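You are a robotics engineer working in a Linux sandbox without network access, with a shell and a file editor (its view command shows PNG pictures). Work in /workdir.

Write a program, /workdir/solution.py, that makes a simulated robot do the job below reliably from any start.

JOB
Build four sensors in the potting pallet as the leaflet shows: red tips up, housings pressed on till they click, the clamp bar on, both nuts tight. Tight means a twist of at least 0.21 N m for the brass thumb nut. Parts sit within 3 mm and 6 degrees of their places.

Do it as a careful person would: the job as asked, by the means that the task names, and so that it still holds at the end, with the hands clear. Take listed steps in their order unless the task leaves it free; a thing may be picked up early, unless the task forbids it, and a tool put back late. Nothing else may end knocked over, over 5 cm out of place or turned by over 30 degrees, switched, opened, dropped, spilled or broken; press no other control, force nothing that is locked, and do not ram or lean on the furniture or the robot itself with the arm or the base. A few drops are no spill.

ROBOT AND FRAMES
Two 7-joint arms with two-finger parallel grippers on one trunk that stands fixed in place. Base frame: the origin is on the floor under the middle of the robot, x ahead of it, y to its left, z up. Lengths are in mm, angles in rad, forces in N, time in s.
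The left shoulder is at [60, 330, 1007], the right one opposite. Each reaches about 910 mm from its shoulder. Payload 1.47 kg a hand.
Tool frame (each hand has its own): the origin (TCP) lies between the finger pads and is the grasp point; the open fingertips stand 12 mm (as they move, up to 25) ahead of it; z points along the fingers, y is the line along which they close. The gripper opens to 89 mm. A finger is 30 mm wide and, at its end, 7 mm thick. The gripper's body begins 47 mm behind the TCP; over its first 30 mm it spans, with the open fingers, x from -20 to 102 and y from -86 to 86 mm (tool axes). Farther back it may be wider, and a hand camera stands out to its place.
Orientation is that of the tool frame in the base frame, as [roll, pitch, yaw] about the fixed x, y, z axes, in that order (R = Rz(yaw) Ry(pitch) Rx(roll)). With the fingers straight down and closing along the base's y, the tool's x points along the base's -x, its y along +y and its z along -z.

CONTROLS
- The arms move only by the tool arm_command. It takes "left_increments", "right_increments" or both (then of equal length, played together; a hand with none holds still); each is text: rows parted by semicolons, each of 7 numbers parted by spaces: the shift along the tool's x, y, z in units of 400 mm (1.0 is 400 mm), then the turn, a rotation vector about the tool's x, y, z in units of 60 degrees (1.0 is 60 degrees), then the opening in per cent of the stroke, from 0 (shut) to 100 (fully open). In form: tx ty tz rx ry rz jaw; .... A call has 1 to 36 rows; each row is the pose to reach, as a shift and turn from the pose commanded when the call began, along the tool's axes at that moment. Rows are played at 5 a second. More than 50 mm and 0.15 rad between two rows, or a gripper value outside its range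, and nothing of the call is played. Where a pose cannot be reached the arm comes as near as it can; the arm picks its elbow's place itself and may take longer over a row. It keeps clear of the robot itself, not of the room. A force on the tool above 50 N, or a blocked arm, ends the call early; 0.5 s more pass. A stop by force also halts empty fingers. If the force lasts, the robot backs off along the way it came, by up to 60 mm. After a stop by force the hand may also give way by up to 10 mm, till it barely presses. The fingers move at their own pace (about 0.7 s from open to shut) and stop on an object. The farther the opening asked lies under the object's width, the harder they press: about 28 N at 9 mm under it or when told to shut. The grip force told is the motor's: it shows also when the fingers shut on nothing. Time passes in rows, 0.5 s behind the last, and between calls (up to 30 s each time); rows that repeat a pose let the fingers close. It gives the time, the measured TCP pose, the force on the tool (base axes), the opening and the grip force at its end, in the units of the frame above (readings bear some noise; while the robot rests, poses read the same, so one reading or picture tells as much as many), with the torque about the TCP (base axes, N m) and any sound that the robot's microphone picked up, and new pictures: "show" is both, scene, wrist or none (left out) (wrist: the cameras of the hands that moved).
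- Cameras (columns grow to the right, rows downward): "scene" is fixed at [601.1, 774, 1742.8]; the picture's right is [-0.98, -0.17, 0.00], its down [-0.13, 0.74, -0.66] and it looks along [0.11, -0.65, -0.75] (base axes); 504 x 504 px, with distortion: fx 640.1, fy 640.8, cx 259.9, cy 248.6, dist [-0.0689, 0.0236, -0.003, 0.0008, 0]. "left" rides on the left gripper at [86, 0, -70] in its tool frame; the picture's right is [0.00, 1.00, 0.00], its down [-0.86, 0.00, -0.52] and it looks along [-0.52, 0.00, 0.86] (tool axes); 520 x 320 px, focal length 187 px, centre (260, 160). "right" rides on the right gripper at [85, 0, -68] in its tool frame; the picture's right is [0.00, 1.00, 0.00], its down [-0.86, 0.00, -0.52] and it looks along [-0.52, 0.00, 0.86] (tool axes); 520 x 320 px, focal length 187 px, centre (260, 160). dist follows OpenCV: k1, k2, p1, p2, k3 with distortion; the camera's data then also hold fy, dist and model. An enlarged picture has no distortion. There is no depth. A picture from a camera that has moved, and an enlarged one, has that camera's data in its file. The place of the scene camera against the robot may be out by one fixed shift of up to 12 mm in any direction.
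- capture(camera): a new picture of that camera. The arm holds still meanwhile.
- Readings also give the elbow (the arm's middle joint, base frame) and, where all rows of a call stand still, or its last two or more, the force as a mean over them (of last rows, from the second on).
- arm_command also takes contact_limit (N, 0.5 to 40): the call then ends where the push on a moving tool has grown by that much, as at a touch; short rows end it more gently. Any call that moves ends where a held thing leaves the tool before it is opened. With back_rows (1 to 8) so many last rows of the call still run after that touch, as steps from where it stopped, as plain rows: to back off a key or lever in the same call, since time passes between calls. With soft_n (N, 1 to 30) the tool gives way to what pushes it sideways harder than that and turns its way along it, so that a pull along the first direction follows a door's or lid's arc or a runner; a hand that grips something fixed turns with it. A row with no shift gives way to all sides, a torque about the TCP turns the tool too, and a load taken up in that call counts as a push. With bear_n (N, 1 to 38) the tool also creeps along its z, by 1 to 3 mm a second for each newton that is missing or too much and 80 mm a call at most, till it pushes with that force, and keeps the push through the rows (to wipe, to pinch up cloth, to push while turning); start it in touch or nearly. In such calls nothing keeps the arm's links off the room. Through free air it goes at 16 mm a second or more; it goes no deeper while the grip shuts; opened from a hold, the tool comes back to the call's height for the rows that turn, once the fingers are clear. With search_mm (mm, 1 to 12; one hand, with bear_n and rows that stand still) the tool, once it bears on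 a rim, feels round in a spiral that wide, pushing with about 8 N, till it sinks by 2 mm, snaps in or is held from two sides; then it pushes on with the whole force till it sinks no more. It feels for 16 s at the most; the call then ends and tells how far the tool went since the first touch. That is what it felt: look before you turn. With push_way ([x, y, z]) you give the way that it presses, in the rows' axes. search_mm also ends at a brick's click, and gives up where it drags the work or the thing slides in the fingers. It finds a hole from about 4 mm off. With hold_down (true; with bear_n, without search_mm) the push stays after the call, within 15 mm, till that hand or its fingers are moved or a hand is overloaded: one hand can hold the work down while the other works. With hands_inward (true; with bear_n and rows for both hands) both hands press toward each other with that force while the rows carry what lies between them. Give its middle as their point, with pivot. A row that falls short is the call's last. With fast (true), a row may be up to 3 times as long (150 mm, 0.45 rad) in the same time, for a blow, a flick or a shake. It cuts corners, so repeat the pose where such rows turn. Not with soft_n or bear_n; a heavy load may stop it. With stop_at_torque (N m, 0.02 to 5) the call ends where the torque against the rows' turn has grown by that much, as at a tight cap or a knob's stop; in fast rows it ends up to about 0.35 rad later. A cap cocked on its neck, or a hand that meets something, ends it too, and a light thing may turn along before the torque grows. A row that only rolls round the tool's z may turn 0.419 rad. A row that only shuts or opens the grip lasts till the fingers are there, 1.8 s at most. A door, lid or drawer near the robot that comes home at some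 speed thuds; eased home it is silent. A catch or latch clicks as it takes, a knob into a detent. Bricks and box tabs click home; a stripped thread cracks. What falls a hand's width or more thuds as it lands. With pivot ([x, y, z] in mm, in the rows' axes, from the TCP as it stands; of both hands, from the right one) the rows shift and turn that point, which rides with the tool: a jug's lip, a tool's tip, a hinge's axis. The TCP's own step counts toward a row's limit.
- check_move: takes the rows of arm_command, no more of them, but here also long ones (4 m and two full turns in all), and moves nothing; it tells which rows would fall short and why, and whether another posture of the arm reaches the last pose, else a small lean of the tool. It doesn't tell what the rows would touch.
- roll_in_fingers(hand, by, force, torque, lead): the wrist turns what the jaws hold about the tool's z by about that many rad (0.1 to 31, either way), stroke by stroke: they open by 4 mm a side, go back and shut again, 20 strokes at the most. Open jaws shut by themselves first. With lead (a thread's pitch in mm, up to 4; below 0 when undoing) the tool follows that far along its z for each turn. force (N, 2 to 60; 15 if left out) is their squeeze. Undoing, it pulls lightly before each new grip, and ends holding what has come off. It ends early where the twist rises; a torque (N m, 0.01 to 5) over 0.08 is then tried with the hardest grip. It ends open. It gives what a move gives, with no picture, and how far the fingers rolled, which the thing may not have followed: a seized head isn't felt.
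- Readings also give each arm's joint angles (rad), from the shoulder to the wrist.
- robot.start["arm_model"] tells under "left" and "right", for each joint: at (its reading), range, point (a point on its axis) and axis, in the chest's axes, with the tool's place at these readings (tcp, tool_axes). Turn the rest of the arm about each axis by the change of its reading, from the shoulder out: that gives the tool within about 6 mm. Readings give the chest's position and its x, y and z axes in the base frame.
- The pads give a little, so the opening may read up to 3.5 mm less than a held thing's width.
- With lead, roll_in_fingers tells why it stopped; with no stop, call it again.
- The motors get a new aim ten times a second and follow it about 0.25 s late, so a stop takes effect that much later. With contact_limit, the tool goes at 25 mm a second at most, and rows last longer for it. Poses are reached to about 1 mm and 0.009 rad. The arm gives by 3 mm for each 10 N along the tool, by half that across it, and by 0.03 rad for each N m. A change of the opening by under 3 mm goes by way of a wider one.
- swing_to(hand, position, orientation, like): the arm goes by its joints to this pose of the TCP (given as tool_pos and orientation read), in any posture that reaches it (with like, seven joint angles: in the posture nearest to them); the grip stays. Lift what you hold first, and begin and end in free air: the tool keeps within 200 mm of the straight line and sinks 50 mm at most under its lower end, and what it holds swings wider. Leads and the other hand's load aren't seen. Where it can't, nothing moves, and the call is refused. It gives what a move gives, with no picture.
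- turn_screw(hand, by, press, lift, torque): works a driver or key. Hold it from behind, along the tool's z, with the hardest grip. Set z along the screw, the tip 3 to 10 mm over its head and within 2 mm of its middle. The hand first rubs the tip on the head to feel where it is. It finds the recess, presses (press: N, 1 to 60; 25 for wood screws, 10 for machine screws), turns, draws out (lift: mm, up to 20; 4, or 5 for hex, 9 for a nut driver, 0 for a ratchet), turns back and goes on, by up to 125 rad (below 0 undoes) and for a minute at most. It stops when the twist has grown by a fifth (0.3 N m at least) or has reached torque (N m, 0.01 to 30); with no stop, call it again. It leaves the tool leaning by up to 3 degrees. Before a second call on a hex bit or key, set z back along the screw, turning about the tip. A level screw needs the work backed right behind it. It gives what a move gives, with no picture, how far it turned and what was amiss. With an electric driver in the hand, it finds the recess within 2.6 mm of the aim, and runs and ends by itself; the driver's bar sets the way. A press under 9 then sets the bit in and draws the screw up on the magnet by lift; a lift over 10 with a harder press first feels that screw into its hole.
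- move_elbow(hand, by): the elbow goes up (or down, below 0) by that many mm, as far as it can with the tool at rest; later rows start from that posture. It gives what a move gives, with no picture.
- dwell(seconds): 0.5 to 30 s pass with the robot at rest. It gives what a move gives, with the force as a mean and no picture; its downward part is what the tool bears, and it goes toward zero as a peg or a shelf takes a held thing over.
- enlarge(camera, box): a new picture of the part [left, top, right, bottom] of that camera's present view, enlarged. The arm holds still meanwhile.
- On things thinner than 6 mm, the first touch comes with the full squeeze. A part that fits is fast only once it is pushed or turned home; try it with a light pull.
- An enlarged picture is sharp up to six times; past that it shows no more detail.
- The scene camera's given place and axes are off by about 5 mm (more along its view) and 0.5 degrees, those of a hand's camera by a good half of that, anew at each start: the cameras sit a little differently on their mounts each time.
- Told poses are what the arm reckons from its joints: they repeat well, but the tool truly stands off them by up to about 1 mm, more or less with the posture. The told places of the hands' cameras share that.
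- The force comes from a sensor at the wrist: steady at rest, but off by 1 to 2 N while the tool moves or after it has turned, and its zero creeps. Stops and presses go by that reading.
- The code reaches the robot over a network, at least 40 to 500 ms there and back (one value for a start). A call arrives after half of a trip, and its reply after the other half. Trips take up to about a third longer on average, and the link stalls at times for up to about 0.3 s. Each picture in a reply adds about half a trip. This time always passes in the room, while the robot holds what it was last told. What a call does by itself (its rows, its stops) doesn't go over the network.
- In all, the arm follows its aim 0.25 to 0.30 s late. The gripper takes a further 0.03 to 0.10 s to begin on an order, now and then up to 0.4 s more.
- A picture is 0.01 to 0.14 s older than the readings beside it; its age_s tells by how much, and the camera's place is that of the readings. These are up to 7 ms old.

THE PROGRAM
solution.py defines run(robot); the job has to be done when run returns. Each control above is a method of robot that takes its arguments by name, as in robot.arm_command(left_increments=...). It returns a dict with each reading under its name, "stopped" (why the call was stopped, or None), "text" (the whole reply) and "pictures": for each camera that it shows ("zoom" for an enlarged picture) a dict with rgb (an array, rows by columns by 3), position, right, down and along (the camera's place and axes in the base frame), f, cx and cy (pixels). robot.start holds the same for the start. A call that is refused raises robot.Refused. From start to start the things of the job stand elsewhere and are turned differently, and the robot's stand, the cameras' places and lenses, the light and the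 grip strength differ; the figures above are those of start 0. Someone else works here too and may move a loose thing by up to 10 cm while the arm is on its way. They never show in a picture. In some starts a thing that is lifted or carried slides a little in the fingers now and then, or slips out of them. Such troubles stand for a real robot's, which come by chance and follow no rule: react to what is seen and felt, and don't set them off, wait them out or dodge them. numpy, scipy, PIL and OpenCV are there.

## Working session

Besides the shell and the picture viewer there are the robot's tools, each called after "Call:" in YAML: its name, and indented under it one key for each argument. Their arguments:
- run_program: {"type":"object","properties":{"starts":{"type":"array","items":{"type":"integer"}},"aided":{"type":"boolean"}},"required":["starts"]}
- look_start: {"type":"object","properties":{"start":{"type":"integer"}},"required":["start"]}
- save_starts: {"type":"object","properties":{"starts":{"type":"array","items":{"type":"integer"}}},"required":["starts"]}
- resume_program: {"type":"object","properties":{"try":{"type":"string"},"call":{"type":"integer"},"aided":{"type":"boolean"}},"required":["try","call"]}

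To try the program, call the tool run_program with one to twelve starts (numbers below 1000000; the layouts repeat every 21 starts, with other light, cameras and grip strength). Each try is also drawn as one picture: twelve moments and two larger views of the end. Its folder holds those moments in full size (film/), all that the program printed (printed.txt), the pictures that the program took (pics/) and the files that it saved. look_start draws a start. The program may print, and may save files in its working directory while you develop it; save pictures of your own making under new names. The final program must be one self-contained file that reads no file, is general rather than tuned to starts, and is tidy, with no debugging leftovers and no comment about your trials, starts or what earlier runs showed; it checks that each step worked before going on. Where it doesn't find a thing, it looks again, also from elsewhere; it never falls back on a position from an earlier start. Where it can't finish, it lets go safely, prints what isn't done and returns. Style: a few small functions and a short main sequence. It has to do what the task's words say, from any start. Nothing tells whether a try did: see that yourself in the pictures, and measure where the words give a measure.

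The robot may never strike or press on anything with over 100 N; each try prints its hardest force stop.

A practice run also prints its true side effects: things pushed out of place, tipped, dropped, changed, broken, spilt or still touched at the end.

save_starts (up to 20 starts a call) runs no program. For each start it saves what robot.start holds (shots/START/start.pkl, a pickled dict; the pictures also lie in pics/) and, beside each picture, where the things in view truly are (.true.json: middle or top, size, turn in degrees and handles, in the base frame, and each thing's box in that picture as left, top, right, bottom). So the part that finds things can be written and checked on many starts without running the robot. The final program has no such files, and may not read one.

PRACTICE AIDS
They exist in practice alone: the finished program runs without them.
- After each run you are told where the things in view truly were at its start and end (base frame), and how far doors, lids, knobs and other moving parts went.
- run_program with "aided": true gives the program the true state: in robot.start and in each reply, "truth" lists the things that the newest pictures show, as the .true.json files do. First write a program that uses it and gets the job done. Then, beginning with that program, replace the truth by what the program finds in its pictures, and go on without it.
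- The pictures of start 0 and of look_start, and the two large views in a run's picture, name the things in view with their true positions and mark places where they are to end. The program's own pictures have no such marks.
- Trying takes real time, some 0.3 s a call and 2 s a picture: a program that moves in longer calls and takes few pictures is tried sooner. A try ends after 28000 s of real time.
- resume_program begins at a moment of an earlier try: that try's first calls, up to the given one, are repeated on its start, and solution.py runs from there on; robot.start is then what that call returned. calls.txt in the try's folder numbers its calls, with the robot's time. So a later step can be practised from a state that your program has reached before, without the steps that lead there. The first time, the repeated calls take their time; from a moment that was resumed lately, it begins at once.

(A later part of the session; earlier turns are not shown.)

```bash
cd /workdir && sed -n 900,1400p main.py
```

```text
        for way, match, shape, place, cell in guesses:
            maps = [match(view, shape, colour, place, half, cell) for view in views]
            for score, spot in islice(shared_peaks(maps, 0.05), 20):
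                yield Loose(score, part, colour, level(spot, BENCH + part.height), way)


def survey(station, area):
    """Looks at an area of the bench from its left and its right, unless that was done, and notes the parts in it."""
    if area not in station.views:
        centre = level(area, DECK)
        hand, views = station.hand_for(centre), []
        hand.set_jaw(89)
        for side in (-45, 45):
            eye = centre + [10, side, 330]
            axes = leaning(hand.bearing(eye), rad(45 if area[0] > 750 else 25))
            hand.travel(eye - axes @ (CAMERA_AT - TIP), axes)
            views.append(hand.look(centre + [15, 0, 0], 1.9))
        found = [item for item in standing_parts(views, centre) if not station.is_built_in(item.top)]
        station.views[area], station.parts = views, apart(station.parts + found, 12)
        note("survey", area, *[f"{i.part.name[:3]}{i.colour[0]}:{i.score:.2f}@{i.top[0]:.0f},{i.top[1]:.0f},{i.top[2] - i.part.height:.0f}" for i in apart(found, 12)])
    return station.views[area]


def hub_is_up(hand, top):
    """Feels with half-open fingers whether a nut's wheel lies under its hub."""
    hand.jaw = 20
    hand.move(top + UP * 12, step=15, contact_limit=8)
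    hand.move(top - UP * 10, step=1.5, contact_limit=4)
    note("hub", hand.tip - top, hand.force)
    below = hand.tip[2] < top[2] - 2
    hand.rise()
    return below


def examine(station, item):
    """Looks at a find from straight above; gives it as it stands or lies, or None, and the clutter round it."""
    _, part, colour, guess, expected = item
    hand = station.hand_for(guess)
    hand.travel(level(guess, CLEAR), leaning(hand.bearing(guess)))
    hand.set_jaw(89)
    view = hand.look(guess, 4)
    score, top = find_top(view, part, colour, guess, 18, [guess[2]])
    item = Loose(score, part, colour, top)
    if score < 0.33:
        options = [option._replace(score=option.score * (1 + 0.35 * option.way[2]) + 0.03 * (option.way @ expected))
                   for option in fallen_parts([view], part, colour, guess, 18, 0.6)]
        item = max([item, *options], key=lambda option: option.score)
    note("examine", part.name, guess, expected, "->", item.score, item.top, item.way, "standing", score)
    if item.score < 0.25 or station.is_built_in(item.top):
        return None, None
    if part is NUT and item.way[2] > 0 and hub_is_up(hand, item.top):
        item = item._replace(way=-UP)
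    clutter = find_clutter([view], item.top)
    way = (clutter - item.top) * [1, 1, 0]
    along = np.clip(way @ item.way, -max(part.height - part.width, 0) / 2, max(part.height - part.width, 0) / 2)
    return item, clutter[np.linalg.norm(way - along[:, None] * item.way, axis=1) > part.width / 2 + 8]


def find_fallen(station, part, colour):
    """A fallen part of a kind in the areas that were looked at, or None."""
    standing = [item._replace(score=9) for item in station.parts if item.score > 0.8]
    found = [item._replace(score=item.score * 0.6 ** (station.missed(item.top) + 2 * station.is_on_pallet(item.top)))
             for area, views in station.views.items() for item in fallen_parts(views, part, colour, area, 200, 2.0)]
    for item in apart(standing + found, 16)[len(standing):][:6]:
        note("fallen?", item.score, item.top, item.way)
        item, _ = examine(station, item._replace(way=0 * UP))
        if item:
            return item
    return None


def find_loose(station, part, colour):
    """The likeliest loose part of a kind; one that stands, if there is one."""
    for areas in (AREAS, AREAS + FAR_AREAS):
        for area in sorted(areas, key=lambda area: abs(area[1] - part.home)):
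            survey(station, area)
            ranked = [(item.score - 0.15 * station.missed(item.top), index)
                      for index, item in enumerate(station.parts) if (item.part, item.colour) == (part, colour)]
            if ranked and max(ranked)[0] > 0.55:
                return station.parts.pop(max(ranked)[1])
        item = find_fallen(station, part, colour)
        if item:
            return item
        station.forget()
    raise Trouble(f"no loose {colour} {part.name} was found")


def lift(hand, part):
    """Shuts the fingers on a part and lifts it; tells whether the hand has it."""
    jaw = hand.jaw
    hand.set_jaw(0)
    note("gripped", hand.opening, hand.tip, hand.force, hand.squeeze)
    if hand.holds(part):
        hand.source = hand.aim, hand.aim_axes
        hand.move(hand.aim + UP * 24, step=6)
    else:
        hand.set_jaw(jaw)
    hand.rise()
    return hand.jaw == 0 and hand.holds(part)


# use: a grip serves to "tip" a part a quarter turn toward upright, to "carry" it, or only to "drag" it.
Grip = namedtuple("Grip", "merit hand tip axes jaw use")


def low_grips(station, item, clutter):
    """The ways to take a fallen part."""
    part, obstacles = item.part, np.vstack([station.obstacles(item), clutter])
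    azimuths = np.arctan2(item.way[1], item.way[0]) + rad(np.arange(0, 360, 10))
    for hand, azimuth, lean in product(station.hands, azimuths, (STEEP, rad(35))):
        askew = abs(heading(azimuth + np.pi / 2) @ item.way)
        use = "drag" if askew > 0.1 else "tip" if lean == STEEP and heading(azimuth) @ item.way < 0.5 else "carry"
        ahead = max(16 - (part.width if item.way[2] else part.height) / 2, 0) * (use == "tip")
        tip, axes = level(item.top - heading(azimuth) * ahead, BENCH + 1), leaning(azimuth, lean)
        jaw = askew * part.height + np.sqrt(abs(1 - askew ** 2)) * part.width + 9
        swerve = np.arccos(np.cos(azimuth - hand.bearing(tip)))
        if swerve < rad(100) and tip[1] * hand.side > -180 and hand.reaches(tip, axes):
            crowding = np.sqrt(np.maximum(2 - gaps_to(obstacles, tip, axes, jaw), 0).sum())
            merit = {"tip": 12, "carry": 6, "drag": 0}[use] - 3 * crowding - 3 * swerve + tip[1] * hand.side / 100
            yield Grip(merit, hand, tip, axes, jaw, use)


def drag(hand, obstacles):
    """Draws what lies between the fingers a little way along the bench, into the open; gives that way."""
    start, jaw = hand.aim, hand.jaw
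    hand.set_jaw(0)
    hand.move(max(rim(start, 35), key=lambda goal: min(np.linalg.norm(obstacles - goal, axis=1).min(), 50)
                  - 0.1 * np.linalg.norm(goal[:2] - FRONT)), step=4, contact_limit=5)
    note("dragged", hand.aim - start, hand.opening)
    hand.set_jaw(jaw)
    hand.rise()
    return level(hand.aim - start, 0)


def free_spot(station, hand, item, lean):
    """A pose before the pallet in which a part can be set down, with room to take it again from either side."""
    obstacles = np.vstack([find_clutter(station.views[FRONT], FRONT), station.obstacles(item)])
    options = []
    for x, y in product(range(575, 660, 15), range(-20, 150, 15)):
        tip = np.array([x, y * hand.side, BENCH + 1.0])
        azimuth = hand.bearing(tip) - rad(62) * hand.side
        if all(hand.reaches(tip + UP * z, leaning(azimuth, lean)) for z in (0, 140)):
            distances = np.linalg.norm((obstacles - tip)[:, :2], axis=1)
            poses = [(tip + UP * 17, leaning(azimuth, STEEP - np.pi / 2))]
            poses += [(tip, leaning(way, STEEP)) for way in (azimuth, azimuth + np.pi)]
            room = sum(min(clearance(*pose, 36, obstacles[distances < 160]), 15) for pose in poses)
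            options.append((room + min(distances.min(), 50), tip, azimuth))
    note("spot", *max(options, key=lambda option: option[0]))
    return max(options, key=lambda option: option[0])[1:]


def set_down(station, item, grip):
    """Carries a fallen part to a free spot and sets it down, tipped if the grip allows; gives it as it should lie."""
    hand, part, lean = grip.hand, item.part, np.arccos(-grip.axes[2, 2])
    goal_lean = lean - np.pi / 2 * (grip.use == "tip")
    spot, azimuth = free_spot(station, hand, item, goal_lean)
    hand.travel(level(spot, CLEAR), leaning(hand.bearing(spot), lean))
    hand.face(leaning(azimuth, goal_lean))
    hand.move(level(spot, BENCH + 50), step=15, contact_limit=8)
    hand.move(spot - UP * 4, step=2, contact_limit=4)
    note("set down", hand.tip - spot, hand.force, hand.opening, hand.joints)
    hand.release()
    spin = leaning(azimuth, goal_lean) @ grip.axes.T
    held = level(item.top, BENCH + (part.height if item.way[2] else part.width) / 2) - grip.tip
    return item._replace(top=level(spot + spin @ held, BENCH + part.height), way=np.round(spin @ item.way, 3))


def turn_over(station, item, clutter, failed):
    """Takes a fallen part one step nearer to standing; gives it as it should then lie."""
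    survey(station, FRONT)
    here = [old.axes for old in failed if np.linalg.norm(old.tip[:2] - item.top[:2]) < 15]
    grip = max(low_grips(station, item, clutter), default=None,
               key=lambda grip: grip.merit - 10 * sum(abs(grip.axes - axes).max() < 0.25 for axes in here))
    if not grip:
        raise Trouble(f"a fallen {item.part.name} lies out of reach")
    note("grip", grip.merit, grip.hand.name, grip.tip, np.degrees(Rotation.from_matrix(grip.axes).as_euler("xyz")), grip.use)
    hand = station.only(grip.hand)
    hand.travel(level(grip.tip, CLEAR), grip.axes)
    hand.jaw = grip.jaw
    hand.move(level(grip.tip, BENCH + 70), step=15, contact_limit=8)
    hand.move(grip.tip - UP * 4, step=3, contact_limit=4)
    note("touched", hand.tip - grip.tip, hand.force, hand.joints)
    hand.move(level(hand.aim, hand.tip[2] + 1))
    if grip.use != "drag" and lift(hand, item.part):
        return set_down(station, item, grip)
    failed.append(grip)
    if grip.use == "drag":
        return item._replace(top=item.top + drag(hand, np.vstack([station.obstacles(item), clutter])))
    return item


def stand_up(station, item):
    """Turns a find over till it stands; gives it, or None, and the clutter round it."""
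    failed = []
    for _ in range(12):
        item, clutter = examine(station, item)
        if not item or item.way[2] > 0:
            return item, clutter
        item = turn_over(station, item, clutter, failed)
    return None, None


def clearest_azimuth(hand, part, top, obstacles):
    tip, bearing = top - UP * part.depth, hand.bearing(top)

    def merit(azimuth):
        room = clearance(tip, leaning(azimuth), part.width + PLAY, obstacles)
        return min(room, 5) - 4 * abs(azimuth - bearing) - 50 * (not hand.reaches(tip, leaning(azimuth)))

    return max(bearing + rad(np.arange(-50, 51, 5)), key=merit)


def pick(hand, part, colour, guess, obstacles):
    """Takes a standing part after a close look at it; tells whether the hand has it."""
    azimuth = clearest_azimuth(hand, part, guess, obstacles)
    hand.travel(level(guess, CLEAR), leaning(azimuth))
    hand.jaw = part.width + 22
    hand.move(level(guess, max(guess[2] + 35, CLEAR - 40)), contact_limit=8)
    score, top = find_top(hand.look(guess, 5), part, colour, guess, 14, [guess[2]])
    note("pick", part.name, colour, score, top, top - guess, np.degrees(azimuth - hand.bearing(guess)))
    if score > 0.25:
        hand.jaw = part.width + PLAY
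        hand.move(level(top, hand.aim[2]))
        hand.move(top - UP * part.depth, step=5, contact_limit=6)
        if hand.tip[2] < top[2] - 0.5 * part.depth:
            return lift(hand, part)
    hand.rise()
    return False


def fetch(station, part, colour, hand=None):
    """Finds a loose part, stands it up if need be, and takes it; gives the hand that holds it."""
    for _ in range(6):
        item = found = find_loose(station, part, colour)
        clutter = np.empty((0, 3))
        if part is NUT or abs(found.top[2] - part.height - part.tray) > 1 or station.is_on_pallet(found.top):
            item, clutter = stand_up(station, found)
        if item:
            taker = station.only(hand) if hand else station.hand_for(item.top)
            if pick(taker, part, colour, item.top, np.vstack([station.obstacles(item), clutter])):
                return taker
        note("MISSED")
        station.misses.append(found.top)
        station.forget()
    raise Trouble(f"a {colour} {part.name} could not be picked up")


def put_back(hand):
    """Sets what the hand holds down where it came from."""
    if hand.jaw == 0 and hand.opening > 5:
        tip, axes = hand.source
        hand.travel(level(tip, CLEAR), axes)
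        hand.move(tip - UP, step=4, contact_limit=4)
        hand.release()


def hover(station, hand, part, colour, along, azimuth):
    """Centres the held part over a place on the pallet; gives how far its top is over the tip, or None."""
    station.track_pallet(hand, along, azimuth)
    place, height = station.pallet.at(along), part.entry + part.height - part.depth + 14
    hand.move(level(place, CLEAR))
    hand.move(level(place, height), step=15)
    if not hand.holds(part):
        return None
    top = hand.tip + UP * part.depth
    score, seen = find_top(hand.look(top, 5), part, colour, top, 12, top[2] + np.arange(-12, 9.1))
    note("in hand", part.name, score, seen - top, hand.opening)
    if score < 0.25:
        return None
    hand.move(level(place - (seen - top), height))
    return seen[2] - hand.tip[2]


def click(hand):
    """Presses a housing on, harder by degrees, till it is heard to snap."""
    for _ in range(4):
        if not hand.snapped:
            hand.move(hand.aim - UP * 3, step=1.5)
            note("harder", hand.tip[2], hand.force, hand.snapped)
    return hand.snapped


def lower(hand, part, depth):
    """Lowers the held part till it bears, stirring where it catches on a rim; tells whether it is home."""
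    height, hand.snapped = part.seat + part.height - depth, False
    for radius in (0, 2.0, 2.5):
        if radius:
            note("JAM", hand.tip[2] - height)
            hand.move(level(hand.aim, hand.tip[2]), step=5)
            stir([hand], 4, radius, 24)
        hand.move(level(hand.aim, height - 10), step=2, contact_limit=6)
        note("lowered", hand.tip[2] - height, hand.force, hand.snapped)
        if not hand.holds(part):
            break
        if hand.tip[2] < height + 2.3 and (part is not HOUSING or click(hand)):
            return True
    return hand.snapped


def insert(station, hand, part, colour, along):
    """Sets the held part into its nest and lets go; tells whether it went home."""
    top = level(station.pallet.at(along), part.seat + part.height)
    azimuth = clearest_azimuth(hand, part, top, station.uprights(along))
    for swerve in rad([0, 4, -4]):
        depth = hover(station, hand, part, colour, along, azimuth + swerve)
        if depth is None:
            break
        if lower(hand, part, depth):
            hand.release()
            return True
        hand.move(level(hand.aim, part.entry + part.height), step=4)
        hand.rise()
    put_back(hand)
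    return False


def stands_at(station, hand, part, colour, along):
    """Whether a part's top shows at its place on the pallet, seen from above or else aslant."""
    for back in (0, 50):
        top = level(station.pallet.at(along), part.seat + part.height)
        if back:
            station.track_pallet(hand, along)
            hand.move(level(station.pallet.at(along) - heading(hand.bearing(top)) * back, CLEAR))
        score, seen = find_top(hand.look(top, 5), part, colour, top, 4, [top[2]])
        note("seen", part.name, score, seen - top)
        if score > 0.25:
            return True
    return False


def build_in(station, part, along):
    colour = {FOOT: "grey", CORE: "red"}.get(part) or station.colours[along]
    hand = None
    for _ in range(4):
        top = level(station.pallet.at(along), part.seat + part.height)
        if not (hand and pick(hand, part, colour, top, station.uprights(along))):  # it may have slipped into its nest
            hand = fetch(station, part, colour)
        if insert(station, hand, part, colour, along) and stands_at(station, hand, part, colour, along):
            station.built.append((part, along))
            return
        note("AGAIN")
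        station.forget()
    raise Trouble(f"the {part.name} did not go in")


# ---------------------------------------------------------------- the nuts

def turn(hand, stud, angle, **options):
    """Sets the jaw, then turns the hand about a stud, following its thread."""
    count = int(abs(angle) / 0.145) + 1
    angles = angle * np.array([*np.arange(count + 1) / count, 1.0])
    return play({hand: [(stud + turned(UP * a) @ (hand.aim - stud) + UP * a * PITCH / (2 * np.pi),
                         turned(UP * a) @ hand.aim_axes) for a in angles]}, **options)


def twist(hand, stud):
    """The torque about the stud that opposes tightening, in N m."""
    return (hand.torque + np.cross((hand.tcp - stud) / 1000, hand.force))[2]


def start_nut(station, hand, along):
    """Sets a nut on a stud and gives it its first turn."""
    for _ in range(4):
        fetch(station, NUT, "brass", hand)
        for swerve in rad([25, 35, 15]):
            stud = station.pallet.at(along)
            depth = hover(station, hand, NUT, "brass", along, hand.bearing(stud) + swerve)
            if depth is None:
                break
            if lower(hand, NUT, depth):
                hand.move(hand.aim - UP * 2)
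                turn(hand, station.pallet.at(along), -rad(65))
                hand.release()
                return
            hand.rise()
        put_back(hand)
        station.forget()
    raise Trouble("a nut did not go onto its stud")


def reach_nut(station, hand, along):
    """Puts the open fingers round a nut, as upright as the arm's reach allows; gives the room to turn."""
    station.track_pallet(hand, along)
    stud = level(station.pallet.at(along), BAR_ON + 2)
    for lean, half in rad([(20, 60), (25, 50), (32, 40), (45, 30)]):
        poses = [(stud - heading(azimuth) * 4.7 / np.tan(lean), leaning(azimuth, lean))
                 for azimuth in hand.bearing(stud) + np.array([half, -half])]
        if all(hand.reaches(tip + UP * 10, axes) for tip, axes in poses):
            hand.jaw = NUT.width + 10
            hand.move(level(poses[0][0], CLEAR - 20), poses[0][1])
            if hand.move(poses[0][0], step=5, contact_limit=8):
                return 2 * half
    raise Trouble("the fingers could not get round a nut")


def run_down(hand, stud, stroke):
    """Turns a nut down stroke by stroke; tells whether it came to bear."""
    start = hand.aim, hand.aim_axes
    for _ in range(int(8 * 2 * np.pi / stroke)):
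        hand.jaw = 0
        free = turn(hand, stud, -stroke, stop_at_torque=0.18)
        note("stroke", free, hand.opening, hand.tip - hand.aim, hand.force, twist(hand, stud))
        held, hand.jaw = hand.holds(NUT), NUT.width + 10
        turn(hand, stud, Rotation.from_matrix(start[1] @ hand.aim_axes.T).as_rotvec()[2])
        if not (free and held):
            hand.move(*start)
            return held
    return False


def wring(hand, stud):
    """Turns a nut on in small steps till it is tight; gives the greatest twist that it bore at rest."""
    turn(hand, stud, -rad(20))
    zero, twists = twist(hand, stud), [0.0]
    hand.set_jaw(0)
    while len(twists) < 26 and max(twists) < TIGHT + 0.08:
        turn(hand, stud, -rad(1.5))
        twists.append(twist(hand, stud) - zero)
    note("wring", zero, np.array(twists), hand.opening, hand.squeeze)
    hand.set_jaw(NUT.width + 10)
    return max(twists)


def fit_nut(station, along):
    hand = station.hand_for([0, along])
    for _ in range(3):
        start_nut(station, hand, along)
        if stands_at(station, hand, NUT, "brass", along):
            stroke = reach_nut(station, hand, along)
            run_down(hand, station.pallet.at(along), stroke)
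            hand.rise()
            return
        station.forget()
    raise Trouble("a nut did not stay on its stud")


def tighten_nut(station, along):
    hand, best = station.hand_for([0, along]), 0.0
    for _ in range(4):
        stroke = reach_nut(station, hand, along)
        if run_down(hand, station.pallet.at(along), stroke):
            best = max(best, wring(hand, station.pallet.at(along)))
        hand.rise()
        if best > TIGHT + 0.06:
            break
    print(f"nut tightened to {best:.2f} N m")
    if best < TIGHT:
        raise Trouble(f"a nut bore only {best:.2f} N m")


# ---------------------------------------------------------------- the job

def set_up(station):
    for hand in station.hands:
        hand.swing(PARK * [1, hand.side, 1], leaning(0.0, rad(30)))
    for hand in station.hands:
        station.pallet = calibrate(hand)
    for hand in station.hands:
        if len(station.colours) < len(NESTS):
            station.see_pallet(hand.look_from(station.pallet.middle, station.pallet.azimuth, rad(30), 270, 2.2))
            hand.park()
    if len(station.colours) < len(NESTS):
        raise Trouble("the colours of the nests could not be read")


def run(robot):
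    station = Station(robot)
    steps = [("finding the pallet", set_up)]
    steps += [(f"{part.name} {NESTS.index(along) + 1}", build_in, part, along)
              for part in (FOOT, CORE, COIL, HOUSING) for along in sorted(NESTS, reverse=part.home < 0)]
    steps += [("clamp bar", fit_bar)]
    steps += [(f"{verb} nut {number}", step, along) for verb, step in (("fitting", fit_nut), ("tightening", tighten_nut))
              for number, along in enumerate(STUDS, 1)]
    try:
        while steps:
            note("STEP", steps[0][0])
            steps[0][1](station, *steps[0][2:])
            steps.pop(0)
        print("Done.")
    except (Trouble, robot.Refused) as trouble:
        print(f"Stopped: {trouble}. Not done: {', '.join(step[0] for step in steps)}.")
    for hand in station.hands:
        with suppress(robot.Refused):
            put_back(hand)
            hand.park()
```

```bash
cd /workdir; cat dev.py; cat dev.sh; cat rv.py; cat t13.py; cat t14.py
```

```text
# ---- development overlay
import pickle as _pk, sys as _sys, traceback as _tb, re as _re
np.set_printoptions(precision=2, suppress=True, linewidth=250, legacy="1.25")
_CALLS = []
_LOG, _VIEWS, _ST = [], [], {"clock": 0, "calls": 0}
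def note(*words):
    _LOG.append(f"[{_ST['calls']} t{_ST['clock']:.0f} v{len(_VIEWS)-1}] " + " ".join(f"{w:.2f}" if isinstance(w, (float, np.floating)) else str(w) for w in words))
_look = Hand.look
def _logged_look(self, point, zoom):
    v = _look(self, point, zoom)
    p = {k: v.picture[k] for k in ("f", "cx", "cy")}
    p["png"] = cv2.imencode(".png", v.picture["rgb"], [cv2.IMWRITE_PNG_COMPRESSION, 1])[1].tobytes()
    _VIEWS.append(dict(pic=p, tcp=v.tcp, axes=v.axes, mount=self.mount.copy(), hand=self.name, point=np.array(point), by=_sys._getframe(1).f_code.co_name, opening=self.opening, truth=_ST.get("truth")))
    return v
Hand.look = _logged_look
class _Spy:
    def __init__(self, robot): self._r = robot; self.start = robot.start; self.Refused = robot.Refused
    def __getattr__(self, name):
        f = getattr(self._r, name)
        def g(**kw):
            r = f(**kw); _ST["truth"] = r.get("truth"); _ST["calls"] += 1; _ST["clock"] = r.get("clock", _ST["clock"])
            if name != "enlarge":
                _CALLS.append(dict(n=_ST["calls"], name=name, by=[_sys._getframe(k).f_code.co_name for k in (2, 3)], **{k: r.get(k) for k in r if k.startswith(("left_", "right_", "clock"))}))
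                for l in r["text"].split("\n"):
                    if not _re.match(r"(clock|chest|(left|right)(_| joints allow))", l) and "changed by as much" not in l and l.strip(): note("  >>", name, l[:330])
            return r
        return g
_run = run
def run(robot):
    try:
        (globals().get("trial") or _run)(_Spy(robot))
    except Exception:
        _LOG.append(_tb.format_exc()); print(_LOG[-1][-400:])
    open("log.txt", "w").write("\n".join(_LOG) + "\n")
    _pk.dump(_CALLS, open("calls.pkl", "wb"))
    _pk.dump(_VIEWS, open("views.pkl", "wb"))
def resumed(robot, mounts=None):
    robot.start["pictures"] = {n: dict(f=187.3, cx=260.0, cy=160.0) for n in ("left", "right")}
    st = Station(robot)
    for h, m in zip(st.hands, mounts or ()): h.mount = np.array(m); h.jaw = h.opening
    return st
def revived(robot, run):
    """Station for a resumed try, from the figures in its log."""
    st = resumed(robot, run["mounts"]); st.pallet = Frame(np.array([*run["pallet"][:2], DECK]), rad(run["pallet"][2]))
    st.colours = dict(zip(NESTS, ("yellow", "blue", "blue", "yellow")))
    return st
#!/bin/bash
cd /workdir; cat main.py dev.py $1 > solution.py; python3 -m py_compile solution.py
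"""python3 rv.py RUN -> prints a RUN dict for dev.revived"""
import sys,re
L=open(f'/workdir/runs/{sys.argv[1]}/log.txt').read()
m=[[float(x) for x in re.findall(r'-?\d+\.\d*',l.split('] [')[1])[:6]] for l in L.split('\n') if 'calibrated' in l]
p=[l for l in L.split('\n') if '] pallet ' in l][-1]; n=[float(x) for x in re.findall(r'-?\d+\.\d*',p.split('pallet')[1])]
print('RUN =',dict(mounts=m,pallet=[n[0],n[1],n[3]]))
RUN = {'mounts': [[4.31, 5.37, -4.51, 0.12, -0.39, -0.77], [-3.69, -2.06, -2.11, 0.61, -0.0, 0.61]], 'pallet': [707.99, -3.91, -5.52]}
def trial(robot):
    st = revived(robot, RUN); st.built = [(FOOT, a) for a in (-66., -22., 22.)]
    build_in(st, FOOT, 66.)
    try: find_loose(st, FOOT, "grey")
    except Trouble as t: print(t)
    st.park()
RUNS = {20: {'mounts': [[2.74, -0.97, -6.89, -0.45, -0.4, 0.22], [-3.53, -0.57, 4.96, 0.14, -0.4, 0.09]], 'pallet': [723.23, 1.59, 8.68]},
        33: {'mounts': [[0.68, -0.46, -2.51, 0.45, 0.47, 1.09], [-1.4, -0.64, 0.67, -0.02, -0.27, 0.6]], 'pallet': [731.07, 11.15, 5.28]}}
def trial(robot):
    st = revived(robot, RUNS[WHICH]); st.built = [(HOUSING, a) for a in NESTS]
    try: fit_bar(st); print("bar on")
    except Trouble as t: print(t)
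    st.park()
WHICH = 33
ROOM = 18.0
```

```bash
cd /workdir && ls runs | tail -20; ls runs/038_start25; grep -n "stroke\|wring\|STEP" runs/038_start25/log.txt | tail -70 | cut -c1-260
```

```text
029_start12
030_start4
031_start1
032_start14
033_start14
034_start17
034_start18
034_start20
034_start33
034_start34
034_start35
035_start20
036_start20
037_start33
038_start22
038_start23
038_start24
038_start25
038_start30
038_start41
calls.pkl
calls.txt
film
film.png
log.txt
pics
printed.txt
solution.py
views.pkl
1:[0 t0 v-1] STEP finding the pallet
5:[76 t108 v12] STEP foot 4
13:[101 t154 v18] STEP foot 3
20:[121 t187 v22] STEP foot 2
27:[141 t218 v26] STEP foot 1
34:[162 t251 v30] STEP core 4
41:[183 t283 v34] STEP core 3
48:[203 t315 v38] STEP core 2
55:[223 t347 v42] STEP core 1
62:[243 t379 v46] STEP coil 1
70:[270 t428 v52] STEP coil 2
77:[291 t462 v56] STEP coil 3
84:[311 t495 v60] STEP coil 4
91:[331 t529 v64] STEP housing 1
99:[353 t563 v68] STEP housing 2
107:[375 t599 v72] STEP housing 3
115:[395 t631 v76] STEP housing 4
123:[416 t665 v80] STEP clamp bar
146:[471 t751 v90] STEP fitting nut 1
157:[509 t829 v98] stroke True 27.50 [ 0.93 -0.74 -0.28] [ 2.7 -1.8  0.1] -0.01
158:[511 t837 v98] stroke True 27.50 [-0.18 -0.41 -0.57] [ 4.1 -2.7 -0.3] 0.03
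159:[513 t846 v98] stroke True 27.50 [-0.28 -0.82 -0.28] [-0.2 -2.5  0.1] -0.02
160:[515 t855 v98] stroke True 27.50 [-0.38 -1.62 -0.78] [ 0.2 -2.5 -0.1] -0.05
161:[517 t863 v98] stroke True 27.50 [-0.74 -0.99 -0.67] [ 0.8 -2.4  0.1] -0.03
162:[519 t872 v98] stroke True 27.50 [-0.94 -1.49 -0.57] [-2.1 -2.3  0.3] 0.02
163:[521 t880 v98] stroke True 27.50 [-1.04 -0.93 -0.88] [ 0.  -2.1 -0.3] -0.01
164:[523 t889 v98] stroke True 27.50 [-0.86 -1.86 -0.58] [ 0.5 -2.5 -0.1] -0.06
165:[525 t897 v98] stroke True 27.50 [-0.97 -1.31 -0.47] [ 0.2 -2.5 -0.2] -0.02
166:[527 t906 v98] stroke True 27.50 [-1.27 -0.46 -1.14] [-2.  -0.5 -0.2] -0.04
167:[529 t914 v98] stroke True 27.50 [-1.   -1.1  -0.65] [-1.5 -1.9  0.1] 0.02
168:[531 t923 v98] stroke True 27.50 [-0.92 -1.15 -1.34] [-0.9 -2.4 -0.1] -0.03
169:[533 t931 v98] stroke True 27.50 [-1.28 -1.12 -0.85] [ 0.1 -2.2 -0.2] -0.04
170:[535 t940 v98] stroke True 27.50 [-1.24 -1.28 -0.75] [-1.1 -2.2  0. ] -0.04
171:[537 t948 v98] stroke True 27.20 [-1.33 -1.26 -1.06] [-0.9 -2.5 -0.1] -0.03
172:[539 t957 v98] stroke True 27.20 [-1.41 -1.14 -0.74] [-1.3 -1.6 -0.4] 0.02
173:[541 t965 v98] stroke True 27.20 [-1.29 -0.79 -0.55] [-2.3  0.4  0.2] -0.07
175:[543 t973 v98] stroke False 27.20 [0. 0. 0.] [ 2.3 -0.1 -0.1] -0.20
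176:[546 t979 v98] STEP fitting nut 2
186:[582 t1046 v104] stroke True 27.50 [-1.66  0.34  0.65] [-5.2 -0.5  1. ] 0.03
188:[584 t1054 v104] stroke False 27.20 [0. 0. 0.] [-2.8 -1.1 -0.3] 0.00
189:[587 t1060 v104] STEP tightening nut 1
192:[594 t1074 v105] stroke False 27.20 [0. 0. 0.] [ 0.7 -0.2  0.5] -0.03
193:[614 t1099 v105] wring -0.01 [ 0.    0.18  0.21  0.14  0.12  0.17  0.1   0.1   0.09  0.03 -0.01  0.01  0.14  0.18  0.27  0.28  0.31] 27.50 28.00
194:[616 t1102 v105] STEP tightening nut 2
196:[623 t1117 v106] stroke True 27.20 [-0.88  0.15  0.77] [-5.4 -0.7  1.2] 0.03
198:[625 t1125 v106] stroke False 27.20 [0. 0. 0.] [-1.   0.6  0.3] -0.01
199:[654 t1162 v106] wring 0.00 [0.   0.04 0.04 0.02 0.02 0.02 0.04 0.04 0.02 0.03 0.04 0.04 0.04 0.04 0.03 0.03 0.03 0.03 0.04 0.04 0.03 0.03 0.04 0.04 0.04 0.07] 28.20 28.00
202:[661 t1176 v107] stroke False 27.50 [0. 0. 0.] [-1.2  0.2  0.4] -0.00
203:[690 t1213 v107] wring 0.00 [0.   0.03 0.03 0.01 0.04 0.03 0.02 0.04 0.05 0.03 0.03 0.04 0.03 0.02 0.03 0.03 0.03 0.02 0.02 0.03 0.03 0.04 0.07 0.06 0.18 0.17] 27.20 27.50
206:[697 t1226 v108] stroke False 27.20 [0. 0. 0.] [ 0.4  1.5 -0.5] -0.02
207:[726 t1264 v108] wring 0.00 [0.   0.02 0.02 0.02 0.02 0.02 0.03 0.03 0.03 0.02 0.02 0.03 0.03 0.02 0.02 0.04 0.01 0.02 0.03 0.04 0.01 0.04 0.04 0.03 0.03 0.06] 27.20 28.10
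209:[733 t1279 v109] stroke True 27.20 [-0.63 -0.21  0.57] [-3.6 -0.7 -0.5] 0.05
211:[735 t1286 v109] stroke False 27.20 [0. 0. 0.] [-0.2 -1.4 -0.6] -0.01
212:[764 t1324 v109] wring 0.02 [ 0.   -0.    0.01  0.02  0.01  0.03  0.01 -0.    0.01  0.01  0.01  0.01 -0.    0.02 -0.01 -0.   -0.    0.01  0.01  0.    0.01 -0.    0.01  0.   -0.   -0.  ] 28.20 28.30
```

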